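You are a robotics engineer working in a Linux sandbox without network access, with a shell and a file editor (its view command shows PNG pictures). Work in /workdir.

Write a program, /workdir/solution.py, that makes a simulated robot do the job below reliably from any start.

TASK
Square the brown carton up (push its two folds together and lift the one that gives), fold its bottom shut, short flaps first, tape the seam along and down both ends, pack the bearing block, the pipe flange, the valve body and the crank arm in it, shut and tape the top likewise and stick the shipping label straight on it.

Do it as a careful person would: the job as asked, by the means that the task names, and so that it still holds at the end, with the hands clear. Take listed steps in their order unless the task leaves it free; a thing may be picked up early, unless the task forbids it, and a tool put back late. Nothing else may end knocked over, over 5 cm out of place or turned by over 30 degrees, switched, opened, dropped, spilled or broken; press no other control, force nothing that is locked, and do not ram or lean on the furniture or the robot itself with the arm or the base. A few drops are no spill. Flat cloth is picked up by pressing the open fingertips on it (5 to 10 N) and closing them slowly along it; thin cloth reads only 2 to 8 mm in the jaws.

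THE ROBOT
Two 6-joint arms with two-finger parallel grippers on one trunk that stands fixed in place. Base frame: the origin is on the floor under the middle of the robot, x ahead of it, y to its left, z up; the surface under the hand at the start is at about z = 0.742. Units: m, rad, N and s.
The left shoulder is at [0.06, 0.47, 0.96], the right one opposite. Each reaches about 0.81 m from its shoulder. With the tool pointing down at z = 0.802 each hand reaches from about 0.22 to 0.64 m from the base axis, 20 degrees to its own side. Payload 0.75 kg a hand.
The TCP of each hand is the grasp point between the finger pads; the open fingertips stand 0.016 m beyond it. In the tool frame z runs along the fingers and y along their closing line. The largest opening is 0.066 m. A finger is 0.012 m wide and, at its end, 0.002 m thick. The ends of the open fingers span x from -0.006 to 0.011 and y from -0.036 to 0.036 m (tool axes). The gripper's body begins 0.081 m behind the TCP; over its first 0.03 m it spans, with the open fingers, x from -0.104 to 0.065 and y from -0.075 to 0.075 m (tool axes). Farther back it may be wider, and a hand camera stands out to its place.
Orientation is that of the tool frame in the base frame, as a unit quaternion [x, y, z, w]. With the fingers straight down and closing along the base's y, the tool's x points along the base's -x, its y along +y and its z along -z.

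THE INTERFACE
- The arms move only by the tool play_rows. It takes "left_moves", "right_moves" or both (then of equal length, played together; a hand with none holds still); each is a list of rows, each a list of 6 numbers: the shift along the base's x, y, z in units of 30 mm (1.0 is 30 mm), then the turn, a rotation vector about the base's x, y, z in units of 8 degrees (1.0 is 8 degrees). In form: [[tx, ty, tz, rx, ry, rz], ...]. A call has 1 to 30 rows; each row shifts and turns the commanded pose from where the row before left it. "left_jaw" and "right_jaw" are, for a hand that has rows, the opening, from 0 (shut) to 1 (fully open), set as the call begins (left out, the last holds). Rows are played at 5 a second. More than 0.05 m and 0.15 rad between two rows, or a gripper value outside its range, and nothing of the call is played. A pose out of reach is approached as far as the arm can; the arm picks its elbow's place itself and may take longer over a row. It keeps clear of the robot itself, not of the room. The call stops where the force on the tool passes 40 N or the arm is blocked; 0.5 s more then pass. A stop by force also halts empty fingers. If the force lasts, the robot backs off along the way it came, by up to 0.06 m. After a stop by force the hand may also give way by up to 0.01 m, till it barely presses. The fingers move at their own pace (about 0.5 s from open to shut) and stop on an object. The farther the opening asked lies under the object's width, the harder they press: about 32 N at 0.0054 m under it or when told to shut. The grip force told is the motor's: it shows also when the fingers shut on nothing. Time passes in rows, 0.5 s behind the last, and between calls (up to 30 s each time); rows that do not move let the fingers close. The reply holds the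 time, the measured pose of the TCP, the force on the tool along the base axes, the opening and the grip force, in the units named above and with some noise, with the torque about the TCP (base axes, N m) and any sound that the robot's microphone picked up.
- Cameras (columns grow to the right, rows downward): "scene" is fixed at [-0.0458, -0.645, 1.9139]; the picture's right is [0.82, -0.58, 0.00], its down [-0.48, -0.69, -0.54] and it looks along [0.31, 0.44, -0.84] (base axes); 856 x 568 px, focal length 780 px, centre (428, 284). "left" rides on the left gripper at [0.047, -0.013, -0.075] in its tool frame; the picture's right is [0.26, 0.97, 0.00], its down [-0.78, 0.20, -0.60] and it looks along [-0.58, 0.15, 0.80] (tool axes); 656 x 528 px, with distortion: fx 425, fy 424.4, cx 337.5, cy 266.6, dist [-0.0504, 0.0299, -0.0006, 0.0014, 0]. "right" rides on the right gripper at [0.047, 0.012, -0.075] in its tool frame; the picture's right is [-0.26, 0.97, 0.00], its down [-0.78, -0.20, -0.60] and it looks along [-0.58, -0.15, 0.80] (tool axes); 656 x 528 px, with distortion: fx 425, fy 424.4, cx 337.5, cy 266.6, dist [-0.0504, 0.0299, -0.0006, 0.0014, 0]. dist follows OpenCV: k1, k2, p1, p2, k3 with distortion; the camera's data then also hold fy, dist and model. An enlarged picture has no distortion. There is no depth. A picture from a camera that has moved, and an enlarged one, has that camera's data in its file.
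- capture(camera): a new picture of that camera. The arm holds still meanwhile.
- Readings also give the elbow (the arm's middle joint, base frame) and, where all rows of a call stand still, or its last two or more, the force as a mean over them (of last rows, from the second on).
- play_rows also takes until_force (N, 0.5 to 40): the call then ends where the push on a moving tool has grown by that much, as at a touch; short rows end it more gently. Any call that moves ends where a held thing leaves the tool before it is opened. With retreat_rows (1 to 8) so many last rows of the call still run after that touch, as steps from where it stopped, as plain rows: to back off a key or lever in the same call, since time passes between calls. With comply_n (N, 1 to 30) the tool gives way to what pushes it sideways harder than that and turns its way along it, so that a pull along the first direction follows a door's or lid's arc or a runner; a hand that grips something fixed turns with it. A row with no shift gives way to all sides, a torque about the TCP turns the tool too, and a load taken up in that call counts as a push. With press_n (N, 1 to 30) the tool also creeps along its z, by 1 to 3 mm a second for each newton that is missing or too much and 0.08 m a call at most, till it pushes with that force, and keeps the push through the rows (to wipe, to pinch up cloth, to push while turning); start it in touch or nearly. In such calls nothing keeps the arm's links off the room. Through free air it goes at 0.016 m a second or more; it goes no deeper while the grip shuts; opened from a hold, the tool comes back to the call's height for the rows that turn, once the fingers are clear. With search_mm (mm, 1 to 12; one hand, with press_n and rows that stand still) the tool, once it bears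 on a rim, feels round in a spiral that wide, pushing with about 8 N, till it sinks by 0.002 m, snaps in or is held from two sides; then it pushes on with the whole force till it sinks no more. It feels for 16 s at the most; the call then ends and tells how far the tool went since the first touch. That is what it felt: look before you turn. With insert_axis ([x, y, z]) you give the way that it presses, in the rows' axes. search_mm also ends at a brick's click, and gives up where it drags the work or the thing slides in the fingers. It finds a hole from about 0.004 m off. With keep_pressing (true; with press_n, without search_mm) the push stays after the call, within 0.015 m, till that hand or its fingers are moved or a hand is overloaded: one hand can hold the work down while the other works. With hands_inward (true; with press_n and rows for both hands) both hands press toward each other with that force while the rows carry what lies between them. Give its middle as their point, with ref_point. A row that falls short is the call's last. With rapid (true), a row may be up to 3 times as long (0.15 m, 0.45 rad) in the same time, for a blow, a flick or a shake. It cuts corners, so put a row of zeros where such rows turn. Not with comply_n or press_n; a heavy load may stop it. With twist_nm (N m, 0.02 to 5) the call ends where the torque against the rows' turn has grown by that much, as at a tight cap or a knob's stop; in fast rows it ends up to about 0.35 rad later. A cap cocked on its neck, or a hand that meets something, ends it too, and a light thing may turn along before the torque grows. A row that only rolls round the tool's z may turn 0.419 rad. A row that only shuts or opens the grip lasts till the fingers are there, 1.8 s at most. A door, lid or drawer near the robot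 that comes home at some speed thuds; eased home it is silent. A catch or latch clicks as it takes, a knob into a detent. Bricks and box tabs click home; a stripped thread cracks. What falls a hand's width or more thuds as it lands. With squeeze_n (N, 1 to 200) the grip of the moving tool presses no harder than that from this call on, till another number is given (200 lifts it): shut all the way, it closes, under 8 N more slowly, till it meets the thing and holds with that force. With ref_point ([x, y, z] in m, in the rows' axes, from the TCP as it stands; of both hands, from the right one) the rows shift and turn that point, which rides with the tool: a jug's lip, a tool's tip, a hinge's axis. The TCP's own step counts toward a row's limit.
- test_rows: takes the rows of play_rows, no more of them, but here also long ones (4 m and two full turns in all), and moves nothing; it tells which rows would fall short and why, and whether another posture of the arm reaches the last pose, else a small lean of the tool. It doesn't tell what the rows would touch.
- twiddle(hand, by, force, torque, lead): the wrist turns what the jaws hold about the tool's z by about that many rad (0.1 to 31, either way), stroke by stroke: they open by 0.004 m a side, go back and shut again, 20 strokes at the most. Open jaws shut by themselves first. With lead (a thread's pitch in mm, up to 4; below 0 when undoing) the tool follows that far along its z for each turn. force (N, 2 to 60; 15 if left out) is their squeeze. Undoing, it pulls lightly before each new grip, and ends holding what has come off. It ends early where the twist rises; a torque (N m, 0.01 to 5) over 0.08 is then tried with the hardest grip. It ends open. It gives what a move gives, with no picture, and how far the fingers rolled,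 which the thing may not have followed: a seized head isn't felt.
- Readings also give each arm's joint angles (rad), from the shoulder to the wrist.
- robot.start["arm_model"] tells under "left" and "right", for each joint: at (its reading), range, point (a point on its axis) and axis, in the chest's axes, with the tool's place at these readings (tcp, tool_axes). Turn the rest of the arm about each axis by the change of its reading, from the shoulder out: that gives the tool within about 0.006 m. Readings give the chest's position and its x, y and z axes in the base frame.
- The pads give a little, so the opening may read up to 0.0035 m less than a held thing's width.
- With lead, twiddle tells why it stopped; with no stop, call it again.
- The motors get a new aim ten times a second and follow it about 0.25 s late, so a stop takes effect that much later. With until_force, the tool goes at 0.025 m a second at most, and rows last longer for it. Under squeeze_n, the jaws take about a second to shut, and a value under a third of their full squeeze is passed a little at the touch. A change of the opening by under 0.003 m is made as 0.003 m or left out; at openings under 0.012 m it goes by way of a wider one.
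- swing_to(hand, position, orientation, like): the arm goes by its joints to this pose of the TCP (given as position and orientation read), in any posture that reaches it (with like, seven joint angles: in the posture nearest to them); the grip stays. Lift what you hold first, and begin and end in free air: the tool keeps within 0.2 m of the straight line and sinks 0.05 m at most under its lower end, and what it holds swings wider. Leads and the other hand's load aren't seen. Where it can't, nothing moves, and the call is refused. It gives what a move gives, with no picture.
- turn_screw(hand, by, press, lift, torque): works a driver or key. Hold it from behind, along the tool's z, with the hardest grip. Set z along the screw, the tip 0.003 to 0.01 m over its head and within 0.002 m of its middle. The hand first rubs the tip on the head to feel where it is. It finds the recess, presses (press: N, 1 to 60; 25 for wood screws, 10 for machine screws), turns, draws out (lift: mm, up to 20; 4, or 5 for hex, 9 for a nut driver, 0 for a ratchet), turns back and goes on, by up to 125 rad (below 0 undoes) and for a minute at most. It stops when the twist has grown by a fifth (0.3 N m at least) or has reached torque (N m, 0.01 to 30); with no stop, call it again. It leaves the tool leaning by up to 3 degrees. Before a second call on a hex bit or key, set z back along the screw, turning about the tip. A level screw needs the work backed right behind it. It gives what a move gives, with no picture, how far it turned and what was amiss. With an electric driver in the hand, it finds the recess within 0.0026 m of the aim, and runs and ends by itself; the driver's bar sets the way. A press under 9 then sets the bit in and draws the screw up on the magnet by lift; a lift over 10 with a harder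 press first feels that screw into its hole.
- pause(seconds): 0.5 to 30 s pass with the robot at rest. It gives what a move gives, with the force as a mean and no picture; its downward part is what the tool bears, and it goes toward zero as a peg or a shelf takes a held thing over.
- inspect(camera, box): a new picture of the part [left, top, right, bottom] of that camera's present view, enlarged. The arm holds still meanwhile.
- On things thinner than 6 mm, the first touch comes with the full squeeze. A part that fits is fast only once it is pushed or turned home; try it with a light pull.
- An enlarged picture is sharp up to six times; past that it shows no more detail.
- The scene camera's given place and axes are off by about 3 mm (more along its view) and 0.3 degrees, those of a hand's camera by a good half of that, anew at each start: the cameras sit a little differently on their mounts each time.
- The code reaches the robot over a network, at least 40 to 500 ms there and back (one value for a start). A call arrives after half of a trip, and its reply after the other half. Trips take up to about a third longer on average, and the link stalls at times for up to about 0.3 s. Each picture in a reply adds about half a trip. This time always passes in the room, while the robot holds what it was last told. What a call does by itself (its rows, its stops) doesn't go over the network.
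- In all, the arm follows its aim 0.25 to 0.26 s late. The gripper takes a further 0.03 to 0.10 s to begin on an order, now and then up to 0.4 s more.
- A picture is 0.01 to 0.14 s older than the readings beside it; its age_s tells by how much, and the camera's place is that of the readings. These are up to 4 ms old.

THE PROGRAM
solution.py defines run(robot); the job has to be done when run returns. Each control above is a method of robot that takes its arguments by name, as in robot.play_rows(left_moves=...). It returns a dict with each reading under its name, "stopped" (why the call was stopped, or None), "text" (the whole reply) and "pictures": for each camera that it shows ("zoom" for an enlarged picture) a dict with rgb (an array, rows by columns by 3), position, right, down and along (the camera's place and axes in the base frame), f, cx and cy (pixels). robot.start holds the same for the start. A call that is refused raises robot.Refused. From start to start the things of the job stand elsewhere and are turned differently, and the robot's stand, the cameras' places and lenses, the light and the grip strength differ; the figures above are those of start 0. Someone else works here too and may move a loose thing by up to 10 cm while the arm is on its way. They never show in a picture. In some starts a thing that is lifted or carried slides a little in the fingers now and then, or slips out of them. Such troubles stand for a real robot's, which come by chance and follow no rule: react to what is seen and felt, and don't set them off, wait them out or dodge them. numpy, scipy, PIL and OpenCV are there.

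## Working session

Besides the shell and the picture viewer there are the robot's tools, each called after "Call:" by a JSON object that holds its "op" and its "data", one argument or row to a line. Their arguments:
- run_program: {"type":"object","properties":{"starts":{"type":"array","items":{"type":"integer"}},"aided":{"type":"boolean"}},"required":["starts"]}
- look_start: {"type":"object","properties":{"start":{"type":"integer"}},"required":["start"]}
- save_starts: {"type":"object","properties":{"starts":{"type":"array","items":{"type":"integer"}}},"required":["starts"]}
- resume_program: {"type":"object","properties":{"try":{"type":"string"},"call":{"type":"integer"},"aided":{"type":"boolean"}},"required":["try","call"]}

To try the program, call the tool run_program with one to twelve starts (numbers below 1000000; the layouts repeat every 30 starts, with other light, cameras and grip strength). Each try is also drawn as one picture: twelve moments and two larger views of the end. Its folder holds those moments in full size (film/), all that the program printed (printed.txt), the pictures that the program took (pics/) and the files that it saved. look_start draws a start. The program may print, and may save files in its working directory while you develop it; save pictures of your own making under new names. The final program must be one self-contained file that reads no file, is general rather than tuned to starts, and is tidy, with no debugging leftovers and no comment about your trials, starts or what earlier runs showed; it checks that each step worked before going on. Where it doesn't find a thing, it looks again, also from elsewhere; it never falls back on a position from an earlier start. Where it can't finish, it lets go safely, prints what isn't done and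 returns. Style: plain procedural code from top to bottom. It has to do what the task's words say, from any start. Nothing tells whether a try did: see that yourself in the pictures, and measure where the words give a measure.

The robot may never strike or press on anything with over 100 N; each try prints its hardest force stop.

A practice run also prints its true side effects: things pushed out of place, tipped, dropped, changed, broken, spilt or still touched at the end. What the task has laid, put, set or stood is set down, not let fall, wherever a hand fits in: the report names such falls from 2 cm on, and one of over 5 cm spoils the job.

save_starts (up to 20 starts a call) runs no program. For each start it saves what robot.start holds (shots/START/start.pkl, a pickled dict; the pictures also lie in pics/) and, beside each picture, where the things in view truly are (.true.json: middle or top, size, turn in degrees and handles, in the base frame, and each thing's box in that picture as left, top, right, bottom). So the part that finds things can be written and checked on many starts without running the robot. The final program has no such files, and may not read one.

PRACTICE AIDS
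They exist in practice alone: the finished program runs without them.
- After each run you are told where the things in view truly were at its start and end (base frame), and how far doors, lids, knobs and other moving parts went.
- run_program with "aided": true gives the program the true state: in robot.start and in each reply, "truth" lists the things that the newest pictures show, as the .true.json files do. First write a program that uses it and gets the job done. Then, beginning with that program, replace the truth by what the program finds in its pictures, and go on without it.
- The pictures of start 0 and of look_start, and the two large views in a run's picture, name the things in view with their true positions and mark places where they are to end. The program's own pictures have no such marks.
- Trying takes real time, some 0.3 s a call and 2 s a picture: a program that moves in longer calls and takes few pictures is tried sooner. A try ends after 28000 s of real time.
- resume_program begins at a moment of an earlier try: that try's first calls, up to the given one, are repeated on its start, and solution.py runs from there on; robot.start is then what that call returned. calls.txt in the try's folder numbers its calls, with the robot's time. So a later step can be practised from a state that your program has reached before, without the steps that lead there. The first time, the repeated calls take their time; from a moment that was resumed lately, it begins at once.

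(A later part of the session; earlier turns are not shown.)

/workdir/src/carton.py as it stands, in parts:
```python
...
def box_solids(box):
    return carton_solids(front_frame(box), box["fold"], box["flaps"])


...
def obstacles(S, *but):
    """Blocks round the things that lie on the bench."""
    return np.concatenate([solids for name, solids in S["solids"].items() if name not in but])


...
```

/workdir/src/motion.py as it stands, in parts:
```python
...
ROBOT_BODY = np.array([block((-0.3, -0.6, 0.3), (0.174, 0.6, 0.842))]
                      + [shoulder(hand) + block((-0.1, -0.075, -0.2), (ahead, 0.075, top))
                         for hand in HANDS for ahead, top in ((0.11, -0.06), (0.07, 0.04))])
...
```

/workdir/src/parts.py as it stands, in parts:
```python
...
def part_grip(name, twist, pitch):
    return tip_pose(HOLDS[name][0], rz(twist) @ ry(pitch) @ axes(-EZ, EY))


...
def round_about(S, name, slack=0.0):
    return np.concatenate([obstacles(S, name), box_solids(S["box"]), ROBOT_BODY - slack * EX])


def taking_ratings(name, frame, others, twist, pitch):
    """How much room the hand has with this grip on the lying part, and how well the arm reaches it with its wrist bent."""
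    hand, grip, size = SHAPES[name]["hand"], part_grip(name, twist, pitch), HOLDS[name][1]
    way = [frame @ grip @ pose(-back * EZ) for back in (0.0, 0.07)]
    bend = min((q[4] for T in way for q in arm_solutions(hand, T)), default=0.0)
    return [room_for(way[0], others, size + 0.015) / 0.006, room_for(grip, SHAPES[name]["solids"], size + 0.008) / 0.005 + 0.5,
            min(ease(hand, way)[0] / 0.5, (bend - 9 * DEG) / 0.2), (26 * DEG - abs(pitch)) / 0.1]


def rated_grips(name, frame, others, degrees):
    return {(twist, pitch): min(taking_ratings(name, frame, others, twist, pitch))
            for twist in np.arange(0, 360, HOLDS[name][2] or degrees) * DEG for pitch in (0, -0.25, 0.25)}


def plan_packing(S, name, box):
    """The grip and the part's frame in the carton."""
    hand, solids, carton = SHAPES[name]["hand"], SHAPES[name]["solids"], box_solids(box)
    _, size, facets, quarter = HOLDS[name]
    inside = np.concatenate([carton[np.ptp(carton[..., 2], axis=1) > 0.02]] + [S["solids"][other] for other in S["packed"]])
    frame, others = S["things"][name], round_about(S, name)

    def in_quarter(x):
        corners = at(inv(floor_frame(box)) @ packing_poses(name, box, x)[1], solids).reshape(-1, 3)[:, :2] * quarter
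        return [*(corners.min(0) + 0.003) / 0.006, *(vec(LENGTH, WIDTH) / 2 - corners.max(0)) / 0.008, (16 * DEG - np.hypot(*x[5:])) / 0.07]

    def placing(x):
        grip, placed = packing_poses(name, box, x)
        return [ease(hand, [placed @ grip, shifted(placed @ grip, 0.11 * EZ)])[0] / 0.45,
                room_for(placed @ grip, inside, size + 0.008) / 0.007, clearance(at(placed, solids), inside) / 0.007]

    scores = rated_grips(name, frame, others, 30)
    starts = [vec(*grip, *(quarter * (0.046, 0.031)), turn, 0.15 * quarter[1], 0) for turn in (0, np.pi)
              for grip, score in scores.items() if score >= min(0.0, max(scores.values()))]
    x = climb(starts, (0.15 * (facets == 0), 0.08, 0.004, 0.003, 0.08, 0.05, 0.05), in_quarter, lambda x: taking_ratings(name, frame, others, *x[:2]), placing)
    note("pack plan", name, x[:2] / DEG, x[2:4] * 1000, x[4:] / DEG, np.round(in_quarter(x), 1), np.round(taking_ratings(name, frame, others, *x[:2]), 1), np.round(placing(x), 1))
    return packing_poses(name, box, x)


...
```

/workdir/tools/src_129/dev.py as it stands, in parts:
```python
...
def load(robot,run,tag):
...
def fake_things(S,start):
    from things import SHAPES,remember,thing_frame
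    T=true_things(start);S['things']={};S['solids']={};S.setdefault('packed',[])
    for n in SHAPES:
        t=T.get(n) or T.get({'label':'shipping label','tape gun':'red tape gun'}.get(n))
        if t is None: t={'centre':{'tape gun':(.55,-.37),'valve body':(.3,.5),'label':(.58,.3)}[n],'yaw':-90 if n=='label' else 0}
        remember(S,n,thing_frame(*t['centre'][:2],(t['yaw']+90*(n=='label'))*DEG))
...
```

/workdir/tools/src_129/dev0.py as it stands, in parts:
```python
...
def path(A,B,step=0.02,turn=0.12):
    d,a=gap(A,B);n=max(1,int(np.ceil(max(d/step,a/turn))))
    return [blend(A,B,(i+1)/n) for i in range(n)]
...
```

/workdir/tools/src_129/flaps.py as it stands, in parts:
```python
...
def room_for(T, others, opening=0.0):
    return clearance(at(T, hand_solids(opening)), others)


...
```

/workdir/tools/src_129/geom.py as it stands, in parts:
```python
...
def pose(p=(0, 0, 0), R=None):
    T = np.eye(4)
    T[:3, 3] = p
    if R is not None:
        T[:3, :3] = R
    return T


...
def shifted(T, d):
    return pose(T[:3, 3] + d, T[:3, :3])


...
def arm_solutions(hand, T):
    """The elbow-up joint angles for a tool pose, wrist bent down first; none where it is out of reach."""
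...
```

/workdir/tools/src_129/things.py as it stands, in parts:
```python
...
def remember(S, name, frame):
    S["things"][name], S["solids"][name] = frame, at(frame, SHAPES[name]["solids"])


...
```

```bash
cd /workdir; for n in 7022 7043 7044 6002; do echo "== $n"; grep -n "still there\|or there\|trails\|anchor\|^carr\|stopped\|NEAR\|set down\|trouble\|odd\|posture" runs/130_start$n/log.txt | awk -F: '$1>0' | cut -c1-230 | tail -32; done
```

```text
== 7022
3:anchor left [-0.0, 0.0, -0.0, 0.0, 0.0, 0.0] None
4:anchor right [0.0, 0.0, 0.0, 0.0, -0.0, -0.0] None
162:still there tape gun 0.4941 [0.0012, 0.0065]
325:still there bearing block 0.9389 [0.0012, 0.0005]
327:carry [6.7132, 13.2082, 109.8846, 6.2957, 52.1711, 130.8598] [[58.7245, 37.4979, 49.6819, 14.0949, 85.8012, 33.2431]] [[58.921, 53.3314, 59.8637, 14.8115, 66.4828, 27.0043]]
329:carried [58.499, 37.0131, 50.5922, 15.699, 85.7145, 31.9137] [58.7245, 37.4979, 49.6819, 14.0949, 85.8012, 33.2431]
330:still there [-1.5407, 0.9799, 0.1353] 0.7941
331:or there [-1.4492, 0.9196, 0.135] 0.7956
333:set down [-1.7117, -0.1869, -0.6224] [1.7117, 0.1869, -4.3776, 3.248, -2.3276, 2.9038] 0.0403
342:still there pipe flange 0.7913 [0.0002, 0.006]
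344:carry [40.2614, -2.4882, 129.9947, 1.2344, 52.2786, 102.0217] [[54.2723, 35.7277, 51.3488, -3.8403, 81.618, -99.6392]] [[54.2723, 46.781, 71.6831, -4.9392, 50.3165, -97.0413]]
346:carried [55.0039, 35.5234, 51.2797, -4.8128, 81.7038, -98.205] [54.2723, 35.7277, 51.3488, -3.8403, 81.618, -99.6392]
347:still there [-0.4391, -0.3201, -0.183] 0.9239
348:or there [-0.4391, -0.3201, -0.183] 0.9239
350:set down [-0.3417, 0.8304, 0.4454] [0.3417, -0.8304, -5.4454, -2.4742, 5.6332, 5.5475] 0.0297
359:still there valve body 0.8051 [0.0004, 0.0006]
361:carry [24.0952, -9.6487, 137.7374, -0.0179, 48.963, 0.2736] [[60.8688, 36.3485, 49.1174, -4.9704, 94.0119, 33.3877]] [[60.7096, 55.0279, 54.7555, -4.6556, 79.7566, 35.242]]
363:carried [60.5043, 36.0963, 49.6754, -3.495, 94.3089, 31.9137] [60.8688, 36.3485, 49.1174, -4.9704, 94.0119, 33.3877]
364:still there [-2.3782, -0.1502, 0.0722] 0.7681
365:or there [38.3392, -91.4932, 10.2621] 0.0843
367:set down [1.0194, 0.976, 0.8413] [-1.0194, -0.976, -5.8413, -1.7188, 5.5033, 4.5112] 0.0353
376:odd right hand out of reach, approached as far as the arm can: row 3 (row 3: the arm can't take that pose from this posture; short by 0.006 m and 0.0 rad)
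377:still there crank arm 0.7284 [0.0021, 0.0003]
379:carry [-8.0455, -25.0913, 156.1062, -13.3482, 28.966, 28.228] [[61.6976, 38.5228, 48.63, -19.1916, 100.9433, 90.1376]] [[61.4126, 53.1582, 61.8082, -18.5227, 78.4201, 98.7839]]
381:carried [62.6816, 38.6174, 47.8993, -20.2254, 101.7, 90.6992] [61.6976, 38.5228, 48.63, -19.1916, 100.9433, 90.1376]
382:still there [-1.502, 0.2642, -0.3755] 0.8057
383:or there [-1.5952, -0.0415, -0.4771] 0.8112
385:set down [0.6508, -0.9756, -5.6822] [-0.6508, 0.9756, -5.3178, 1.9594, 1.8738, 6.338] 0.0283
== 7043
3:anchor left [0.0, -0.0, -0.0, -0.0, 0.0, -0.0] None
4:anchor right [0.0, 0.0, 0.0, -0.0, 0.0, -0.0] None
163:still there tape gun 0.8486 [0.001, 0.0038]
299:still there bearing block 0.9486 [0.0024, 0.0003]
301:carry [31.4522, -3.1725, 132.3988, -12.151, 48.549, -99.5152] [[58.3358, 37.4144, 49.7538, 15.1901, 87.0441, 34.4388]] [[58.5606, 53.2626, 59.9987, 15.8025, 67.7502, 27.7676]]
303:carried [60.2752, 37.8725, 49.389, 10.7716, 85.7145, 35.1223] [58.3358, 37.4144, 49.7538, 15.1901, 87.0441, 34.4388]
304:still there [-1.6818, 1.2675, 0.1251] 0.8993
305:or there [-6.9283, -2.782, 38.6449] 0.1029
307:set down [-0.8489, -1.1479, -1.5891] [0.8489, 1.1479, -3.4109, 1.6208, -3.1205, 3.6854] 0.0403
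316:still there pipe flange 0.9661 [0.0006, 0.0009]
318:carry [24.513, 1.9743, 124.7354, 0.7545, 58.5881, 6.5201] [[54.8731, 37.6717, 48.2741, -5.8242, 83.4321, -102.5278]] [[54.8731, 48.2343, 69.1838, -7.3345, 52.1543, -98.6809]]
320:carried [55.1758, 38.2736, 47.3263, -6.8182, 84.1102, -104.2783] [54.8731, 37.6717, 48.2741, -5.8242, 83.4321, -102.5278]
321:still there [-0.9635, 1.4696, 0.0105] 0.9451
322:or there [1.5857, -11.4499, 19.515] 0.1498
324:set down [0.2809, 1.2528, -0.1406] [-0.2809, -1.2528, -4.8594, 1.8967, 6.0557, 0.0781] 0.0304
333:still there valve body 0.7989 [0.0004, 0.0001]
335:carry [2.0686, 18.9951, 99.7056, 1.8233, 56.3314, -17.9104] [[61.241, 36.9701, 48.2145, -6.2578, 95.4828, 34.934]] [[61.1196, 51.8765, 60.8725, -6.181, 74.0534, 37.7561]]
337:carried [63.5983, 37.185, 48.7014, -10.7716, 93.9078, 35.9245] [61.241, 36.9701, 48.2145, -6.2578, 95.4828, 34.934]
338:still there [-1.5711, 0.0429, -0.039] 0.844
339:or there [28.2906, -85.5223, 5.3571] 0.0893
341:set down [-0.2847, -0.5983, -4.819] [0.2847, 0.5983, -3.181, 4.0886, -2.9829, 0.5651] 0.0357
350:still there crank arm 0.8212 [0.0007, 0.0146]
352:carry [11.5345, -9.2844, 139.0572, 0.0159, 50.2408, -138.1801] [[53.4183, 36.9011, 49.0965, 2.7876, 98.3707, -100.8379]] [[53.473, 53.278, 59.2782, 2.678, 78.8376, -102.0381]]
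354:carried [53.5143, 37.586, 48.3003, 2.0054, 98.8925, -102.3876] [53.4183, 36.9011, 49.0965, 2.7876, 98.3707, -100.8379]
355:still there [-0.8789, 1.065, -0.081] 0.9023
356:or there [-0.8217, 1.0578, -0.1257] 0.9
358:set down [-0.6382, -0.4753, -2.53] [0.6382, 0.4753, -2.47, 3.0871, 0.3605, 3.1078] 0.0283
== 7044
3:anchor left [0.0, 0.0, 0.0, 0.0, 0.0, 0.0] None
4:anchor right [-0.0, 0.0, 0.0, -0.0, 0.0, -0.0] None
165:still there tape gun 0.7596 [0.0068, 0.0032]
321:still there bearing block 0.8333 [0.0025, 0.0015]
323:carry [30.5643, 17.9781, 102.3226, 2.9595, 66.2068, -158.6091] [[51.9661, 38.5693, 48.8171, 20.4616, 81.8708, -64.3039]] [[52.2934, 58.2368, 50.5314, 20.4501, 71.5714, -71.2567]]
325:carried [51.6808, 38.3882, 48.9879, 22.5745, 79.1255, -58.3271] [51.9661, 38.5693, 48.8171, 20.4616, 81.8708, -64.3039]
326:still there [0.3237, 0.9242, 0.0841] 0.7477
327:or there [1.1497, -94.5293, -18.7284] 0.1407
329:set down [-0.0006, -1.8566, -5.9714] [0.0006, 1.8566, -5.0286, 10.5033, 0.4055, 6.1838] 0.0377
338:still there pipe flange 0.9106 [0.0013, 0.0011]
340:carry [28.3854, 4.5321, 121.3688, -5.1169, 57.3537, -50.9942] [[50.668, 38.1414, 48.9655, -5.6313, 74.0139, -105.1223]] [[50.6138, 55.0541, 55.5902, -6.1638, 58.5797, -102.76]]
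342:carried [50.7068, 38.1017, 48.8733, -7.2766, 74.4845, -105.4242] [50.668, 38.1414, 48.9655, -5.6313, 74.0139, -105.1223]
343:still there [-0.5513, -0.4942, 0.3896] 0.8077
344:or there [-56.0113, -2.8506, 1.4165] 0.0085
346:set down [4.7224, 3.6452, 3.1956] [-4.7224, -3.6452, -14.1956, -17.364, 18.5612, 1.7639] 0.0303
347:odd stopped in row 4 (right hand): the held thing left the tool; the commanded pose is now the measured one
348:stopped stopped in row 4 (right hand): the held thing left the tool; the comma [['right', [0.4617, -0.0195, 0.7784], [-1.2656, -0.0182, 18.4583], [50.5922, 54.7175, 53.9726, -8.0214, 61.593, -102.674], [2.7, 2.5, -0.2]]]
350:!! trouble the arms were stopped in row 4 (right hand): the held thing left the tool; the commanded pose is now the measured one
351:anchor left [0.0, -0.0, -1.0, -0.0, 0.0, 0.0] None
352:anchor right [3.0, -2.0, -3.0, -0.0, 0.0, -0.0] None
363:still there valve body 0.76 [0.0006, 0.0019]
365:carry [10.0538, 4.759, 120.7827, 5.8182, 55.3802, 77.3783] [[57.3026, 36.9758, 48.7581, -8.6997, 86.9813, 30.0051]] [[57.0695, 56.637, 51.4573, -8.366, 75.8024, 32.9993]]
367:carried [57.4104, 36.612, 49.6181, -6.4744, 83.881, 36.3828] [57.3026, 36.9758, 48.7581, -8.6997, 86.9813, 30.0051]
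368:still there [-0.0862, -0.2371, 0.0745] 0.7628
369:or there [50.2615, -106.7915, -35.7245] 0.0415
371:set down [0.8236, 1.3272, -2.9464] [-0.8236, -1.3272, -5.0536, -2.1316, 0.4015, 6.1974] 0.0355
380:still there crank arm 0.7386 [0.0016, 0.0089]
382:carry [-12.7958, -10.3501, 140.3904, 3.4667, 46.4288, 142.6321] [[50.8634, 36.4919, 49.7337, -1.5184, 89.202, -103.6216]] [[50.7715, 58.6185, 48.0957, -1.2991, 81.7148, -103.2286]]
384:carried [50.8214, 36.4974, 49.6754, -3.3805, 90.1263, -103.7054] [50.8634, 36.4919, 49.7337, -1.5184, 89.202, -103.6216]
385:still there [-1.0092, 1.1032, 0.3476] 0.7353
386:or there [-115.9824, -39.1571, -2.0103] 0.0471
388:set down [-0.8308, -0.204, -3.8443] [0.8308, 0.204, -4.1557, -4.1703, 0.8424, 4.7362] 0.0281
== 6002
176:still there tape gun 0.4972 [0.0019, 0.0098]
322:still there bearing block 0.9091 [0.0008, 0.0035]
324:carry [8.8821, 13.4225, 109.3188, 1.9705, 52.9584, 158.8307] [[58.8766, 37.3596, 49.615, 12.9271, 87.2376, 33.4174]] [[59.0377, 52.268, 61.7714, 13.734, 65.8017, 27.3706]]
326:carried [58.3844, 37.4714, 49.389, 14.6104, 87.8917, 32.4867] [58.8766, 37.3596, 49.615, 12.9271, 87.2376, 33.4174]
327:still there [-0.6728, 1.3773, -0.0438] 0.8209
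328:or there [-0.7175, 1.3583, -0.0325] 0.8284
330:set down [0.0164, -2.8996, 1.7147] [-0.0164, 2.8996, -6.7147, 6.7562, 0.408, 1.0451] 0.0402
339:still there pipe flange 0.7932 [0.0003, 0.006]
341:carry [40.1259, -2.2673, 129.7363, 1.4695, 52.3171, 99.9566] [[54.1825, 36.7686, 49.5208, -3.3909, 82.7063, -101.6455]] [[54.1825, 47.4513, 70.349, -4.3136, 51.2622, -99.3741]]
343:carried [54.8894, 37.1277, 48.4722, -4.5837, 83.7091, -100.6114] [54.1825, 36.7686, 49.5208, -3.3909, 82.7063, -101.6455]
344:still there [-0.7103, -1.4015, -0.2164] 0.9176
345:or there [-0.7103, -1.4015, -0.2164] 0.9176
347:set down [0.6404, -0.4243, -3.3352] [-0.6404, 0.4243, -4.6648, -4.2735, 0.6629, 0.6077] 0.0299
356:still there valve body 0.7619 [0.0002, 0.0013]
358:carry [23.9503, -11.232, 139.4362, -0.0155, 46.9231, 0.1433] [[61.3741, 36.5217, 48.9257, -6.2393, 95.3798, 34.7072]] [[61.2294, 52.4031, 59.8629, -6.0597, 75.6851, 37.3935]]
360:carried [61.3065, 36.4974, 49.1025, -4.8128, 95.6267, 33.518] [61.3741, 36.5217, 48.9257, -6.2393, 95.3798, 34.7072]
361:still there [-1.9559, -0.3589, 0.1036] 0.8116
362:or there [54.8021, -94.6926, 17.7717] 0.0895
364:set down [-0.089, 0.2721, -0.8077] [0.089, -0.2721, -4.1923, -2.9738, 0.0185, -1.9539] 0.0355
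373:odd right hand out of reach, approached as far as the arm can: row 22 (row 22: the arm would meet the robot's body; short by 0.004 m and 0.017 rad)
374:still there crank arm 0.7547 [0.003, 0.0037]
376:odd stopped in row 1 (right hand): the held thing left the tool; the commanded pose is now the measured one
377:stopped stopped in row 1 (right hand): the held thing left the tool; the comma [['right', [0.2833, -0.5244, 0.8058], [-2.9119, -0.4363, 52.262], [-20.3973, -10.7716, 160.6001, 42.3989, 12.204, -62.5097], [0.5, 1.4, 1.1]]]
379:!! trouble the arms were stopped in row 1 (right hand): the held thing left the tool; the commanded pose is now the measured one
380:anchor left [0.0, -1.0, -0.0, -0.0, 0.0, -0.0] None
381:anchor right [-0.0, 2.0, -2.0, 0.0, 0.0, 1.0] None
393:still there crank arm 0.7628 [0.0014, 0.0078]
395:carry [-16.884, -10.563, 140.41, -0.6318, 48.9744, -157.5993] [[52.8588, 36.9357, 48.4684, 3.8928, 98.9948, -90.0719]] [[52.9448, 52.9717, 59.2945, 3.7072, 79.1814, -91.7511]]
397:carried [53.5716, 37.4714, 47.3836, 2.6929, 99.5801, -89.3241] [52.8588, 36.9357, 48.4684, 3.8928, 98.9948, -90.0719]
398:still there [-1.2772, -0.8185, 0.0183] 0.9096
399:or there [-2.9099, -9.8578, -32.2482] 0.1111
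401:set down [-0.7603, 0.9611, -8.8085] [0.7603, -0.9611, -2.1915, -0.982, -0.6008, 2.6378] 0.029
```

```bash
cd /workdir && sed -n '370,386p' runs/130_start7022/log.txt | cut -c1-260; echo; sed -n '367,402p' runs/130_start6002/log.txt | cut -c1-260; echo; sed -n '334,356p' runs/130_start7044/log.txt | cut -c1-260; grep -n "JOINT_LOW\|JOINT_HIGH" src/geom.py; sed -n '/^def arm_solutions/,/^def [a-z_]*(.*):$/p' src/geom.py
```

```text
over [-0.0897, 0.0345, 0.3434]
spot valve body [0.3299, 0.0246, -0.4833] 0.8816 0.875
packed valve body [-42.86, 33.9044, 0.0]
spot crank arm [0.3098, -0.5337, -0.2416] 0.9481 1.0
climbed 0.3054
pack plan crank arm [-10.0102, -21.6109] [46.4618, -29.9096] [2.2925, -10.7671, 3.9348] [0.8, 2.5, 2.1, 3.7, 1.1] [0.9, 1.0, 0.3, 0.8] [1.9, 0.4, 1.4]
odd right hand out of reach, approached as far as the arm can: row 3 (row 3: the arm can't take that pose from this posture; short by 0.006 m and 0.0 rad)
still there crank arm 0.7284 [0.0021, 0.0003]
lifted [-0.1267, 1.3289, -0.8866, 8.4871, -1.698, -11.0064] 0.0283
carry [-8.0455, -25.0913, 156.1062, -13.3482, 28.966, 28.228] [[61.6976, 38.5228, 48.63, -19.1916, 100.9433, 90.1376]] [[61.4126, 53.1582, 61.8082, -18.5227, 78.4201, 98.7839]]
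before [0.382, 0.045, 0.794] -26.0 90 ftf=-42 ktf=-39 lw=87
carried [62.6816, 38.6174, 47.8993, -20.2254, 101.7, 90.6992] [61.6976, 38.5228, 48.63, -19.1916, 100.9433, 90.1376]
still there [-1.502, 0.2642, -0.3755] 0.8057
or there [-1.5952, -0.0415, -0.4771] 0.8112
over [0.382, 0.045, 0.794] -26.0 90 ftf=-42 ktf=-39 lw=87
set down [0.6508, -0.9756, -5.6822] [-0.6508, 0.9756, -5.3178, 1.9594, 1.8738, 6.338] 0.0283
shares [0.84]

over [-0.0898, 0.0343, 0.3434]
spot valve body [0.3269, 0.0261, -0.4833] 0.7952 0.8592
packed valve body [-45.983, 31.2118, 0.0]
spot crank arm [0.3127, -0.5347, -0.2416] 0.9447 0.9764
climbed 0.3395
pack plan crank arm [16.333, -22.174] [46.1599, -28.7012] [-12.1149, -10.7499, 7.0545] [0.6, 0.7, 2.0, 3.4, 0.8] [1.5, 0.8, 0.5, 0.7] [1.9, 0.4, 1.3]
odd right hand out of reach, approached as far as the arm can: row 22 (row 22: the arm would meet the robot's body; short by 0.004 m and 0.017 rad)
still there crank arm 0.7547 [0.003, 0.0037]
lifted [-0.963, -0.7006, -1.0745, -0.1042, 3.9862, 6.5254] 0.0241
odd stopped in row 1 (right hand): the held thing left the tool; the commanded pose is now the measured one
stopped stopped in row 1 (right hand): the held thing left the tool; the comma [['right', [0.2833, -0.5244, 0.8058], [-2.9119, -0.4363, 52.262], [-20.3973, -10.7716, 160.6001, 42.3989, 12.204, -62.5097], [0.5, 1.4, 1.1]]]
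STOP [0.383, 0.047, 0.794] -26.0 90 ftf=-42 ktf=-41 lw=87
!! trouble the arms were stopped in row 1 (right hand): the held thing left the tool; the commanded pose is now the measured one
anchor left [0.0, -1.0, -0.0, -0.0, 0.0, -0.0] None
anchor right [-0.0, 2.0, -2.0, 0.0, 0.0, 1.0] None
shares [0.87]
carton is upright [0.355, -0.0219] [64.1, 92.5, -40.6, 0.8, -41.2, 1.1] 0.87
over [0.0037, -0.0697, 0.3444]
spot crank arm [0.391, 0.0041, 2.1751] 0.4322 0.0
over [0.0037, -0.0697, 0.3444]
spot crank arm [0.419, -0.0499, -1.2083] 0.4297 0.0
over [-0.0641, -0.0278, 0.3354]
spot crank arm [0.353, 0.0121, -0.7249] 0.4308 0.0
spot crank arm [0.3164, -0.5559, -0.4349] 0.9589 0.9672
climbed 0.7501
pack plan crank arm [167.7038, 1.2729] [48.7961, -30.2741] [1.6794, -10.2448, 7.0672] [1.3, 2.6, 1.8, 3.8, 0.9] [1.1, 0.9, 1.0, 4.3] [1.5, 0.9, 1.6]
still there crank arm 0.7628 [0.0014, 0.0078]
lifted [-2.4171, 0.6221, -0.7631, -1.6688, 5.4573, -1.753] 0.0291
carry [-16.884, -10.563, 140.41, -0.6318, 48.9744, -157.5993] [[52.8588, 36.9357, 48.4684, 3.8928, 98.9948, -90.0719]] [[52.9448, 52.9717, 59.2945, 3.7072, 79.1814, -91.7511]]
before [0.383, 0.047, 0.794] -26.0 90 ftf=-42 ktf=-41 lw=87
carried [53.5716, 37.4714, 47.3836, 2.6929, 99.5801, -89.3241] [52.8588, 36.9357, 48.4684, 3.8928, 98.9948, -90.0719]
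still there [-1.2772, -0.8185, 0.0183] 0.9096
or there [-2.9099, -9.8578, -32.2482] 0.1111
over [0.383, 0.047, 0.794] -26.0 90 ftf=-42 ktf=-41 lw=87
set down [-0.7603, 0.9611, -8.8085] [0.7603, -0.9611, -2.1915, -0.982, -0.6008, 2.6378] 0.029
shares [0.88]

packed bearing block [-43.0474, -33.0676, 0.0]
spot pipe flange [0.3444, -0.3373, -1.7744] 0.9686 1.0
climbed 1.0269
pack plan pipe flange [185.3017, 5.3345] [48.5677, 28.379] [-1.4914, 9.2204, -2.1066] [2.2, 1.5, 2.9, 3.2, 1.6] [8.3, 1.4, 2.0, 3.6] [1.2, 1.1, 3.1]
still there pipe flange 0.9106 [0.0013, 0.0011]
lifted [-0.2596, -0.1851, 0.2658, -0.8224, 0.7856, 0.7301] 0.03
carry [28.3854, 4.5321, 121.3688, -5.1169, 57.3537, -50.9942] [[50.668, 38.1414, 48.9655, -5.6313, 74.0139, -105.1223]] [[50.6138, 55.0541, 55.5902, -6.1638, 58.5797, -102.76]]
before [0.44, 0.044, 0.795] -28.0 90 ktf=-41
carried [50.7068, 38.1017, 48.8733, -7.2766, 74.4845, -105.4242] [50.668, 38.1414, 48.9655, -5.6313, 74.0139, -105.1223]
still there [-0.5513, -0.4942, 0.3896] 0.8077
or there [-56.0113, -2.8506, 1.4165] 0.0085
over [0.44, 0.044, 0.795] -28.0 90 ftf=-43 ktf=-41 lw=87
set down [4.7224, 3.6452, 3.1956] [-4.7224, -3.6452, -14.1956, -17.364, 18.5612, 1.7639] 0.0303
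odd stopped in row 4 (right hand): the held thing left the tool; the commanded pose is now the measured one
stopped stopped in row 4 (right hand): the held thing left the tool; the comma [['right', [0.4617, -0.0195, 0.7784], [-1.2656, -0.0182, 18.4583], [50.5922, 54.7175, 53.9726, -8.0214, 61.593, -102.674], [2.7, 2.5, -0.2]]]
STOP [0.441, 0.045, 0.794] -28.0 90 ftf=-43 ktf=-41
!! trouble the arms were stopped in row 4 (right hand): the held thing left the tool; the commanded pose is now the measured one
anchor left [0.0, -0.0, -1.0, -0.0, 0.0, 0.0] None
anchor right [3.0, -2.0, -3.0, -0.0, 0.0, -0.0] None
shares [0.81]
shares [0.82]
shares [0.82]
carton is upright [0.406, -0.0206] [62.7, 92.2, -40.5, 0.5, -42.5, -0.8] 0.82
76:JOINT_LOW = vec(-3.054, -1.815, 0.035, -3.054, -1.833, -3.054)
77:JOINT_HIGH = vec(3.054, 1.222, 3.107, 3.054, 2.199, 3.054)
def arm_solutions(hand, T):
    """The elbow-up joint angles for a tool pose, wrist bent down first; none where it is out of reach."""
    s = -SIDE[hand]
    w = T[:3, 3] - T[:3, 2] * HAND_LENGTH - shoulder(hand)
    r, d = np.hypot(w[0], w[1]), np.linalg.norm(w)
    if d >= UPPER_ARM + FOREARM or d < 0.05:
        return []
    bend = np.arccos((d * d - UPPER_ARM ** 2 - FOREARM ** 2) / (2 * UPPER_ARM * FOREARM))
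    upper = np.arctan2(r, w[2]) - np.arctan2(FOREARM * np.sin(bend), UPPER_ARM + FOREARM * np.cos(bend))
    yaw = np.arctan2(w[1], w[0])
    M = (rz(yaw) @ ry(upper + bend)).T @ T[:3, :3]
    a, b, c = np.arctan2(M[1, 2], M[0, 2]), np.arccos(np.clip(M[2, 2], -1, 1)), np.arctan2(M[2, 1], -M[2, 0])
    first = [s * yaw, upper - ELBOW_OFFSET, bend + ELBOW_OFFSET]
    return [vec(*first, s * a, b, s * c)]


def reach(hand, T):
```

```bash
cd /workdir && sed -n '/^def overhead/,$p' src/things.py; python3 - <<'E'
import pickle
d=pickle.load(open('/workdir/tools/layouts.pkl','rb'))
import numpy as np
for k in range(30):
    out=[]
    for n,s in (('bearing block',1),('pipe flange',-1),('valve body',1),('crank arm',-1)):
        if n in d[k]:
            c=d[k][n]['centre']; out.append('%s %.3f'%(n[:5],np.hypot(c[0]-0.06,c[1]-0.47*s)))
    print(k,out)
E
```

```text
def overhead(hand, target, distance, swing=0.0):
    """A pose from which the hand's camera looks down on the target, as steeply as the arm's reach allows."""
    bearing = bearing_of(target - shoulder(hand))
    poses = (viewing_pose(hand, target, distance, leaning(tilt * DEG, bearing, bearing + swing + np.pi / 2)) for tilt in range(-15, 40, 5))
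    return best_of(poses, lambda T: ease(hand, [T])[0] / 0.4)[0]


def spot(S, view, name, middle, span, z=TABLE_Z):
    """The frame of a thing that this view shows within a span of the middle, or None."""
    xs, ys = (np.arange(c - span, c + span, 0.002) for c in middle[:2])
    place, score = search_thing(view, name, z, xs, ys)
    frame, share = fit_thing(S, [view], name, place, z) if score > 0.5 else (None, 0.0)
    note("spot", name, place, score, share)
    if score + share < 1.35:
        return None
    return frame @ pose(R=rz(np.pi)) if name == "label" and frame[0, 0] < 0 else frame


def remember(S, name, frame):
    S["things"][name], S["solids"][name] = frame, at(frame, SHAPES[name]["solids"])


def scan(S, names):
    """Look over the bench from one place after another till all these things are seen; returns those that weren't."""
    names = list(names)
    for x, y, swing in ((0.42, 0.37, 0), (0.30, 0.28, 25), (0.32, 0.50, 0), (0.52, 0.28, -25), (0.52, 0.52, 0), (0.42, 0.40, 70), (0.36, 0.16, 0)):
        targets = {hand: vec(x, y * SIDE[hand], TABLE_Z) for hand in HANDS if any(SHAPES[name]["hand"] == hand for name in names)}
        if not targets:
            break
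        travel(S, **{hand: overhead(hand, target, 0.42, SIDE[hand] * swing * DEG) for hand, target in targets.items()},
               floor=1.0, jaws={hand: JAW for hand in targets})
        rest(S)
        views = {hand: look(S, hand) for hand in targets}
        for name in list(names):
            frame = spot(S, views[SHAPES[name]["hand"]], name, targets[SHAPES[name]["hand"]], 0.26)
            if frame is not None:
                remember(S, name, frame)
                names.remove(name)
    return names


def find_thing(S, name, distance):
    """Look at a thing from close by; where it isn't at its place, search the bench for it."""
    hand = SHAPES[name]["hand"]
    for _ in range(3):
        if name in S["things"]:
            middle = S["things"][name][:3, 3] + 0.02 * EZ
            travel(S, **{hand: overhead(hand, middle, distance)}, floor=0.97, jaws={hand: JAW})
            rest(S)
            frame = spot(S, look(S, hand), name, middle, 0.14)
            if frame is not None:
                remember(S, name, frame)
                if np.linalg.norm(frame[:2, 3] - middle[:2]) < 0.04:
                    return frame
                continue
        if scan(S, [name]):
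            break
    raise Trouble("the %s can't be found" % name)


def seen_below(S, name):
    """The frame of the thing under the hovering hand, or None where it has been moved away."""
    frame = S["things"][name]
    rest(S)
    seen, share = fit_thing(S, [look(S, SHAPES[name]["hand"])], name, vec(*frame[:2, 3], bearing_of(frame[:3, 0])))
    note("still there", name, share, gap(frame, seen))
    return seen if share > 0.25 and gap(frame, seen)[0] < 0.013 else None
0 ['beari 0.402', 'pipe  0.325', 'valve 0.402', 'crank 0.304']
1 ['beari 0.279', 'pipe  0.292', 'valve 0.328', 'crank 0.231']
2 ['beari 0.388', 'pipe  0.285', 'valve 0.248', 'crank 0.259']
3 ['beari 0.289', 'pipe  0.302', 'valve 0.248', 'crank 0.276']
4 ['beari 0.306', 'pipe  0.236', 'valve 0.232', 'crank 0.185']
5 ['beari 0.275', 'pipe  0.315', 'valve 0.361', 'crank 0.265']
6 ['beari 0.289', 'pipe  0.195', 'valve 0.424', 'crank 0.260']
7 ['beari 0.436', 'pipe  0.347', 'crank 0.317']
8 ['beari 0.381', 'pipe  0.314', 'valve 0.443', 'crank 0.387']
9 ['beari 0.263', 'pipe  0.266', 'valve 0.200', 'crank 0.196']
10 ['beari 0.304', 'pipe  0.337', 'valve 0.410', 'crank 0.324']
11 ['beari 0.312', 'pipe  0.303', 'valve 0.259', 'crank 0.235']
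12 ['beari 0.319', 'pipe  0.292', 'valve 0.265', 'crank 0.295']
13 ['beari 0.366', 'pipe  0.339', 'valve 0.334', 'crank 0.282']
14 ['beari 0.353', 'pipe  0.318', 'valve 0.315', 'crank 0.247']
15 ['beari 0.338', 'pipe  0.281', 'crank 0.274']
16 ['beari 0.306', 'pipe  0.265', 'valve 0.271', 'crank 0.202']
17 ['beari 0.289', 'pipe  0.268', 'valve 0.202', 'crank 0.259']
18 ['beari 0.234', 'pipe  0.262', 'valve 0.254', 'crank 0.212']
19 ['beari 0.287', 'pipe  0.318', 'valve 0.232', 'crank 0.238']
20 ['beari 0.294', 'pipe  0.311', 'valve 0.314', 'crank 0.357']
21 ['beari 0.371', 'pipe  0.346', 'valve 0.427', 'crank 0.318']
22 ['beari 0.286', 'pipe  0.245', 'valve 0.234', 'crank 0.173']
23 ['beari 0.291', 'pipe  0.287', 'crank 0.267']
24 ['beari 0.391', 'pipe  0.312', 'valve 0.332', 'crank 0.273']
25 ['beari 0.451', 'pipe  0.338', 'valve 0.328', 'crank 0.292']
26 ['beari 0.346', 'pipe  0.317', 'valve 0.268', 'crank 0.271']
27 ['beari 0.384', 'pipe  0.368', 'valve 0.316', 'crank 0.459']
28 ['beari 0.344', 'pipe  0.356', 'valve 0.362', 'crank 0.341']
29 ['beari 0.330', 'pipe  0.314', 'valve 0.312', 'crank 0.257']
```

```bash
cd /workdir && python3 - <<'E'
import glob,re,ast
rows=[]
for f in sorted(glob.glob('runs/1[123]*/log.txt')):
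    run=f.split('/')[1]; st=int(run.split('start')[1])
    if int(run[:3])<118: continue
    L=open(f).read().split('\n')
    for i,l in enumerate(L):
        if l.startswith('pack plan'):
            name=l[10:l.index('[')].strip(); parts=[ast.literal_eval(x) for x in re.findall(r'\[[^\]]*\]',l)]
            nxt=[x for x in L[i+1:i+12] if x.startswith(('odd','!!','slide','anchor','posture'))]
            if min(parts[4])<0.7 or abs(parts[0][1])>15 or nxt: rows.append((st%30,run,name,[round(x) for x in parts[0]],parts[4],parts[5],[x[:60] for x in nxt[:2]]))
for r in sorted(rows): print(*r)
E
grep -h "^slide" runs/*/log.txt | cut -c1-150 | tail; grep -l "^slide" runs/*/log.txt
```

```text
2 118_start122 bearing block [90, 1] [0.0, 0.0, 2.0, 4.4] [1.7, 0.2, 3.4] ['slide bearing block [0.0, 0.0, -1.0] 0.015 [17.5, 30.3109, 0']
2 118_start122 crank arm [-9, -20] [1.1, 1.0, 0.6, 1.1] [1.8, 0.5, 1.3] ['odd right hand out of reach, approached as far as the arm ca', 'posture differs right [-9.0615, -2.8467, 162.0492, -72.6718,']
2 118_start122 crank arm [-7, -19] [1.1, 1.1, 0.5, 1.2] [1.8, 0.5, 0.8] ['odd right hand out of reach, approached as far as the arm ca', 'posture differs right [-9.9209, -2.6176, 161.5335, -58.0041,']
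2 118_start122 crank arm [337, -20] [1.2, 0.6, 0.9, 1.1] [1.8, 0.7, 0.9] []
2 124_start1052 bearing block [90, 1] [0.0, 0.0, 2.0, 4.4] [1.9, 0.0, 3.2] ['slide bearing block [0.0, 0.0, -1.0] 0.0151 [17.5, 30.3109, ']
2 124_start1052 crank arm [319, -15] [2.4, 0.3, 0.4, 1.9] [1.3, 0.6, 1.9] []
2 130_start6002 bearing block [90, 0] [0.0, 0.0, 2.0, 4.5] [2.0, 0.3, 3.1] ['slide bearing block [0.0, 0.0, -1.0] 0.0151 [17.5, 30.3109, ']
2 130_start6002 crank arm [16, -22] [1.5, 0.8, 0.5, 0.7] [1.9, 0.4, 1.3] ['odd right hand out of reach, approached as far as the arm ca', 'odd stopped in row 1 (right hand): the held thing left the t']
2 130_start7022 bearing block [90, 0] [-0.1, 0.1, 2.0, 4.5] [1.8, 0.1, 3.0] ['slide bearing block [0.0, 0.0, -1.0] 0.0148 [17.5, 30.3109, ']
2 130_start7022 crank arm [-10, -22] [0.9, 1.0, 0.3, 0.8] [1.9, 0.4, 1.4] ['odd right hand out of reach, approached as far as the arm ca']
15 118_start135 bearing block [90, 5] [-0.4, -0.3, 2.0, 3.6] [1.9, -0.3, 3.4] ['slide bearing block [0.4695, 0.0, -0.8829] 0.0248 [-12.1554,', 'odd left hand out of reach, approached as far as the arm can']
15 124_start1065 bearing block [90, 6] [-0.5, -0.3, 1.8, 3.6] [2.0, -0.3, 3.6] ['slide bearing block [0.4695, 0.0, -0.8829] 0.0118 [-12.1554,']
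22 118_start142 crank arm [211, 11] [0.5, 0.4, 2.0, 2.6] [1.8, 0.4, 1.2] ['odd stops so far: 1, the hardest at 43 N', 'odd stops so far: 1, the hardest at 43 N']
22 118_start142 crank arm [327, 16] [-0.1, -0.0, 2.0, 1.8] [2.1, -0.1, 0.8] ['slide crank arm [-0.4066, 0.2347, -0.8829] 0.0196 [50.0, 0.0', 'odd stops so far: 1, the hardest at 43 N']
22 124_start1012 crank arm [328, 18] [0.0, 0.0, 2.0, 1.4] [1.7, -0.1, 0.7] []
24 118_start144 bearing block [90, -7] [0.8, 0.6, 0.9, 3.3] [0.7, 0.7, 2.7] []
24 130_start7044 bearing block [90, -7] [0.8, 0.6, 0.9, 3.3] [0.8, 0.5, 3.2] []
24 130_start7044 pipe flange [185, 5] [8.3, 1.4, 2.0, 3.6] [1.2, 1.1, 3.1] ['odd stopped in row 4 (right hand): the held thing left the t']
29 118_start149 bearing block [90, -7] [0.6, 0.6, 1.2, 3.3] [1.7, 0.5, 2.9] []
slide bearing block [0.4695, 0.0, -0.8829] 0.0119 [-12.1554, 68.9365, 0.0]
slide bearing block [0.0, 0.0, -1.0] 0.015 [17.5, 30.3109, 0.0]
slide bearing block [0.4695, 0.0, -0.8829] 0.0248 [-12.1554, 68.9365, 0.0]
slide crank arm [-0.4066, 0.2347, -0.8829] 0.0196 [50.0, 0.0, 0.0]
slide bearing block [0.0, 0.0, -1.0] 0.0151 [17.5, 30.3109, 0.0]
slide bearing block [0.4695, 0.0, -0.8829] 0.0118 [-12.1554, 68.9365, 0.0]
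slide bearing block [0.0, 0.0, -1.0] 0.0151 [17.5, 30.3109, 0.0]
slide bearing block [0.0, 0.0, -1.0] 0.0148 [17.5, 30.3109, 0.0]
runs/116_start105/log.txt
runs/118_start122/log.txt
runs/118_start135/log.txt
runs/118_start142/log.txt
runs/124_start1052/log.txt
runs/124_start1065/log.txt
runs/130_start6002/log.txt
runs/130_start7022/log.txt
```

```bash
cd /workdir && cat > /tmp/a.py <<'E'
import sys,pickle; sys.path[:0]=['src','tools']
from main import *
import dev
S=pickle.load(open('runs/130_start7022/state_open.pkl','rb'))
name='crank arm'
print({n:np.round(f[:2,3],3) for n,f in S['things'].items()})
S['solids'].pop('pipe flange')
frame=S['things'][name]; others=round_about(S,name)
for tw in range(0,360,30):
    print(tw,[np.round(taking_ratings(name,frame,others,tw*DEG,p),1).tolist() for p in (-.25,0,.25)])
for tw,p in ((-10,-21.6),(16,-22),(168,0),(180,-10),(180,10)):
    T=frame@part_grip(name,tw*DEG,p*DEG)
    print(tw,p,[np.round(arm_solutions('right',X)[0]/DEG).tolist() for X in (T,T@pose(-0.07*EZ),shifted(T,.05*EZ),shifted(T,.11*EZ))],[round(room_for(X,ROBOT_BODY,0.044)*1000) for X in (T,T@pose(-0.07*EZ),shifted(T,.05*EZ),shifted(T,.11*EZ))],round(room_for(T,obstacles(S,name),0.044)*1000))
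E
python3 /tmp/a.py
```

```text
{'bearing block': array([0.438, 0.37 ]), 'valve body': array([0.289, 0.369]), 'pipe flange': array([ 0.273, -0.282]), 'crank arm': array([ 0.312, -0.534]), 'tape gun': array([ 0.511, -0.369]), 'label': array([0.453, 0.262])}
0 [[2.7, 1.4, -0.7, 2.0], [6.8, 1.4, 1.2, 4.5], [7.9, 1.4, 2.0, 2.0]]
30 [[2.7, 0.4, -0.0, 2.0], [6.8, 0.4, 1.2, 4.5], [5.4, 0.2, 2.0, 2.0]]
60 [[2.5, -0.9, 0.8, 2.0], [5.6, -1.3, 1.1, 4.5], [5.4, -1.6, 2.0, 2.0]]
90 [[3.3, -1.6, 1.6, 2.0], [4.5, -1.3, 1.1, 4.5], [5.6, -1.6, 1.7, 2.0]]
120 [[5.2, -1.6, 1.6, 2.0], [4.0, -1.3, 1.1, 4.5], [3.0, -1.1, 0.9, 2.0]]
150 [[5.1, -0.4, 0.7, 2.0], [1.7, -0.1, 1.1, 4.5], [-2.2, 0.4, 0.1, 2.0]]
180 [[3.4, 1.4, -0.2, 2.0], [-1.2, 1.4, -0.2, 4.5], [-6.7, 1.4, -0.7, 2.0]]
210 [[3.5, -0.4, 0.6, 2.0], [-1.2, -0.1, 1.1, 4.5], [-4.0, 0.4, -0.0, 2.0]]
240 [[5.7, -1.6, 1.5, 2.0], [1.4, -1.3, 1.1, 4.5], [-1.5, -1.1, 0.8, 2.0]]
270 [[5.2, -1.6, 1.7, 2.0], [3.9, -1.3, 1.1, 4.5], [2.7, -1.6, 1.6, 2.0]]
300 [[3.5, -0.9, 0.9, 2.0], [4.5, -1.3, 1.1, 4.5], [5.5, -1.6, 2.0, 2.0]]
330 [[2.4, 0.4, 0.1, 2.0], [5.3, 0.4, 1.1, 4.5], [8.2, 0.2, 2.0, 2.0]]
-10 -21.6 [[-8.0, 9.0, 161.0, -149.0, 13.0, 167.0], [-4.0, -18.0, 164.0, -30.0, 16.0, 50.0], [-8.0, -8.0, 160.0, -43.0, 10.0, 60.0], [-8.0, -24.0, 156.0, -14.0, 29.0, 29.0]] [7, -12, 11, 23] 75
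16 -22 [[-21.0, 10.0, 161.0, 147.0, 14.0, -167.0], [-25.0, -18.0, 164.0, 34.0, 16.0, -55.0], [-21.0, -8.0, 161.0, 48.0, 10.0, -66.0], [-21.0, -24.0, 156.0, 16.0, 29.0, -33.0]] [9, -13, 13, 26] 91
168 0 [[-14.0, 11.0, 148.0, 0.0, 21.0, -165.0], [-14.0, -5.0, 145.0, 0.0, 40.0, -165.0], [-14.0, -1.0, 146.0, 0.0, 35.0, -165.0], [-14.0, -12.0, 142.0, 0.0, 50.0, -165.0]] [-4, 20, 0, 36] 65
180 -10 [[-14.0, 15.0, 140.0, 1.0, 35.0, -178.0], [-14.0, 3.0, 135.0, 0.0, 51.0, -178.0], [-14.0, 5.0, 139.0, 1.0, 46.0, -178.0], [-14.0, -5.0, 135.0, 0.0, 60.0, -178.0]] [11, 43, 21, 51] 59
180 10 [[-13.0, 9.0, 155.0, -5.0, 6.0, -172.0], [-13.0, -13.0, 155.0, -1.0, 28.0, -176.0], [-13.0, -6.0, 154.0, -1.0, 22.0, -176.0], [-13.0, -19.0, 149.0, -1.0, 40.0, -176.0]] [-31, -3, -22, 9] 77
```

```bash
cd /workdir && grep -h "^shift" runs/1[0123]*/log.txt | python3 -c "
import sys,ast
v=sorted(min(ast.literal_eval(l[6:])) for l in sys.stdin); print(len(v),v[:25])"; grep -H "^shift \[-\|^shift .*, -" runs/1[0123]*/log.txt | cut -c1-100; ls tools/*.py | tr '\n' ' '
cat > /tmp/packs.py <<'E'
import sys,pickle,time; sys.path[:0]=['src','tools']
from main import *
import main,parts,dev
from multiprocessing import Pool
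def one(k):
    S=pickle.load(open('runs/130_start7022/state_open.pkl','rb'))
    dev.fake_things(S,k); S['packed']=[]
    c=pickle.load(open('tools/layouts.pkl','rb'))[k]['brown carton']['centre']
    S['box']['place']=vec(max(.355,c[0]-.06),-.022,64*DEG)
    out=[]
    for name in PARTS:
        t=time.process_time()
        grip,placed=plan_packing(S,name,S['box'])
        T=S['things'][name]@grip; hand=SHAPES[name]['hand']
        way=[T@pose(-b*EZ) for b in np.linspace(0,.07,8)]+[shifted(T,u*EZ) for u in (.03,.06,.11)]
        q=np.array([arm_solutions(hand,X)[0] for X in way])/DEG
        inside=np.concatenate([box_solids(S['box'])[np.ptp(box_solids(S['box'])[...,2],axis=1)>.02]]+[S['solids'][o] for o in S['packed']])
        size=HOLDS[name][1]
        out.append((k,name[:5],round(np.arcsin(-grip[2,0])/DEG),round(q[:,4].min()),round(abs(q[:,3]).max()),round(abs(q[:,5]).max()),round(1000*room_for(T,round_about(S,name),size+.015)),round(1000*room_for(grip,SHAPES[name]['solids'],size+.008),1),round(1000*room_for(placed@grip,inside,size+.008)),round(time.process_time()-t,1)))
        remember(S,name,placed); S['packed'].append(name)
    return out
if __name__=='__main__':
    with Pool(8) as p: R=sum(p.map(one,range(30)),[])
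    pickle.dump(R,open(sys.argv[1],'wb'))
    print('layout part pitch minq5 maxq4 maxq6 room own placed cpu')
    for r in R:
        if abs(r[2])>14 or r[3]<17 or r[4]>50 or r[6]<4 or r[8]<4: print(*r)
    print('cpu',np.mean([r[-1] for r in R]),max(r[-1] for r in R))
E
nproc; OMP_NUM_THREADS=1 timeout 500 python3 /tmp/packs.py /tmp/old.pkl
```

```text
87 [0.8303, 0.8303, 0.8303, 0.8508, 0.8778, 0.8946, 0.9022, 0.9411, 0.9537, 0.9642, 0.9733, 0.9831, 1.0, 1.0, 1.0, 1.0, 1.0, 1.0, 1.0, 1.0, 1.0, 1.0, 1.0, 1.0, 1.0]
tools/build.py tools/built_114.py tools/built_124.py tools/built_125.py tools/built_129.py tools/cams.py tools/cams2.py tools/ed.py tools/exp021.py tools/final_check.py tools/flaps_old.py tools/gun_088.py tools/gun_old.py tools/gunpath.py tools/ident.py tools/ident2.py tools/ident3.py tools/mont.py tools/motion_old.py tools/moves.py tools/odd.py tools/plot.py tools/rect.py tools/sq.py tools/topdown.py tools/wrap.py 2
layout part pitch minq5 maxq4 maxq6 room own placed cpu
0 crank 15 15 44 89 34 -0.9 3 2.7
2 beari 1 40 1 78 0 -1.8 2 0.9
2 valve 5 19 0 1 36 4.0 3 2.3
2 crank 22 12 128 160 5 0.7 4 3.0
4 crank -15 30 19 35 3 0.6 1 1.1
5 beari 11 12 4 8 1 1.6 5 0.9
5 valve -13 53 8 27 5 4.0 2 2.2
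6 pipe  -17 29 35 58 4 1.9 5 1.9
7 valve 4 20 2 9 58 4.0 3 2.4
7 crank 23 37 40 130 4 3.8 3 3.1
8 crank 14 16 1 2 55 4.0 2 3.4
12 valve -4 28 8 79 32 4.0 2 3.1
12 crank 9 18 20 59 74 1.6 2 2.4
13 valve 4 38 4 145 4 4.0 3 3.5
13 crank -10 34 17 60 23 4.4 3 2.8
15 beari 5 31 8 64 -3 -4.9 3 2.6
15 valve -7 34 1 6 74 4.0 2 2.7
21 beari 5 33 6 43 18 1.5 3 2.1
21 valve 5 48 7 108 42 4.0 2 2.9
21 crank 20 30 42 115 -1 -3.2 -1 2.4
22 crank -17 33 18 28 0 -1.9 -2 1.2
24 beari 8 51 4 160 3 0.8 5 1.9
24 valve 5 35 8 105 33 4.0 3 2.3
25 valve 7 43 5 157 115 4.0 3 2.6
27 pipe  -19 66 0 1 4 2.6 6 2.3
27 valve 2 31 3 55 40 4.0 3 2.6
28 beari 0 35 0 51 37 1.5 3 1.8
28 pipe  -15 57 4 12 25 4.4 6 0.7
28 valve -3 33 2 163 40 4.0 2 2.4
28 crank 16 31 30 105 78 0.8 2 2.4
29 beari 6 40 5 152 7 -0.1 2 0.9
cpu 1.4266666666666665 3.5
```

```bash
cd /workdir && python3 - <<'E'
p='src/parts.py'; s=open(p).read()
old='''    way = [frame @ grip @ pose(-back * EZ) for back in (0.0, 0.07)]
'''
new='''    way = [frame @ grip @ pose(-back * EZ) for back in (0.0, 0.035, 0.07)]
'''
assert old in s; s=s.replace(old,new)
old='''    scores = rated_grips(name, frame, others, 30)
'''
new='''    scores = rated_grips(name, frame, others, 15)
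'''
assert old in s; s=s.replace(old,new)
open(p,'w').write(s)
E
OMP_NUM_THREADS=1 timeout 500 python3 /tmp/packs.py /tmp/new.pkl
```

```text
layout part pitch minq5 maxq4 maxq6 room own placed cpu
1 pipe  -17 44 19 44 54 3.0 8 0.7
1 valve 5 31 8 64 13 4.0 3 2.2
2 beari 1 40 1 78 0 -1.8 2 0.8
2 valve 5 19 0 1 36 4.0 3 2.1
2 crank 5 27 3 167 3 -0.2 4 2.7
3 pipe  -17 26 40 91 41 3.2 8 0.8
4 pipe  -17 26 43 77 11 3.2 8 0.7
4 crank -15 30 19 35 3 0.6 1 1.0
5 beari 11 12 4 8 1 1.6 5 0.9
5 valve -13 53 8 27 5 4.0 2 2.0
6 pipe  -21 31 39 54 5 2.2 7 0.6
7 pipe  -19 56 14 33 15 2.8 7 0.8
7 valve 4 20 2 9 58 4.0 3 2.2
7 crank -14 32 26 78 4 3.8 3 2.4
8 crank 7 45 3 167 53 1.4 3 2.3
9 pipe  -17 26 42 84 24 3.2 8 0.7
10 pipe  -17 38 28 72 48 3.2 8 0.8
12 pipe  -15 37 24 61 44 3.4 7 0.8
12 valve -1 27 2 92 39 4.0 2 2.2
12 crank 20 13 81 118 57 0.7 3 2.7
13 pipe  -19 60 2 6 12 2.8 7 0.9
13 valve 4 38 4 145 4 4.0 3 2.5
13 crank 19 46 19 149 20 0.8 3 3.2
14 pipe  -17 27 38 93 41 3.2 8 0.7
15 beari 5 31 8 64 -3 -4.9 3 1.8
15 valve -7 34 1 6 74 4.0 2 2.0
19 pipe  -17 27 38 93 48 3.2 8 0.8
20 pipe  -15 24 34 104 54 3.0 8 0.9
21 beari 5 33 6 43 18 1.5 3 2.3
21 valve 5 48 7 108 42 4.0 2 2.9
21 crank -17 32 33 81 -1 -0.9 -2 1.4
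22 pipe  -17 47 3 7 21 3.2 8 0.7
22 crank -17 33 18 28 0 -1.9 -2 1.2
23 pipe  -17 52 0 1 18 3.2 8 0.9
24 beari 8 51 4 160 3 0.8 5 2.2
24 valve 5 35 8 105 33 4.0 3 2.4
25 pipe  -18 53 16 38 42 2.9 7 0.9
25 valve 7 43 5 157 115 4.0 3 2.6
25 crank 18 40 26 137 15 0.7 3 2.9
26 pipe  -17 38 28 68 34 3.2 8 0.8
27 pipe  -17 62 4 12 5 4.3 7 0.7
27 valve -6 28 11 119 41 4.0 3 2.9
28 beari 0 35 0 51 37 1.5 3 1.8
28 valve -3 33 2 163 40 4.0 2 2.7
28 crank 23 36 42 122 86 1.3 2 3.5
29 beari 6 40 5 152 7 -0.1 2 1.0
29 pipe  -17 26 39 95 52 3.2 8 0.9
cpu 1.3925000000000003 3.5
```

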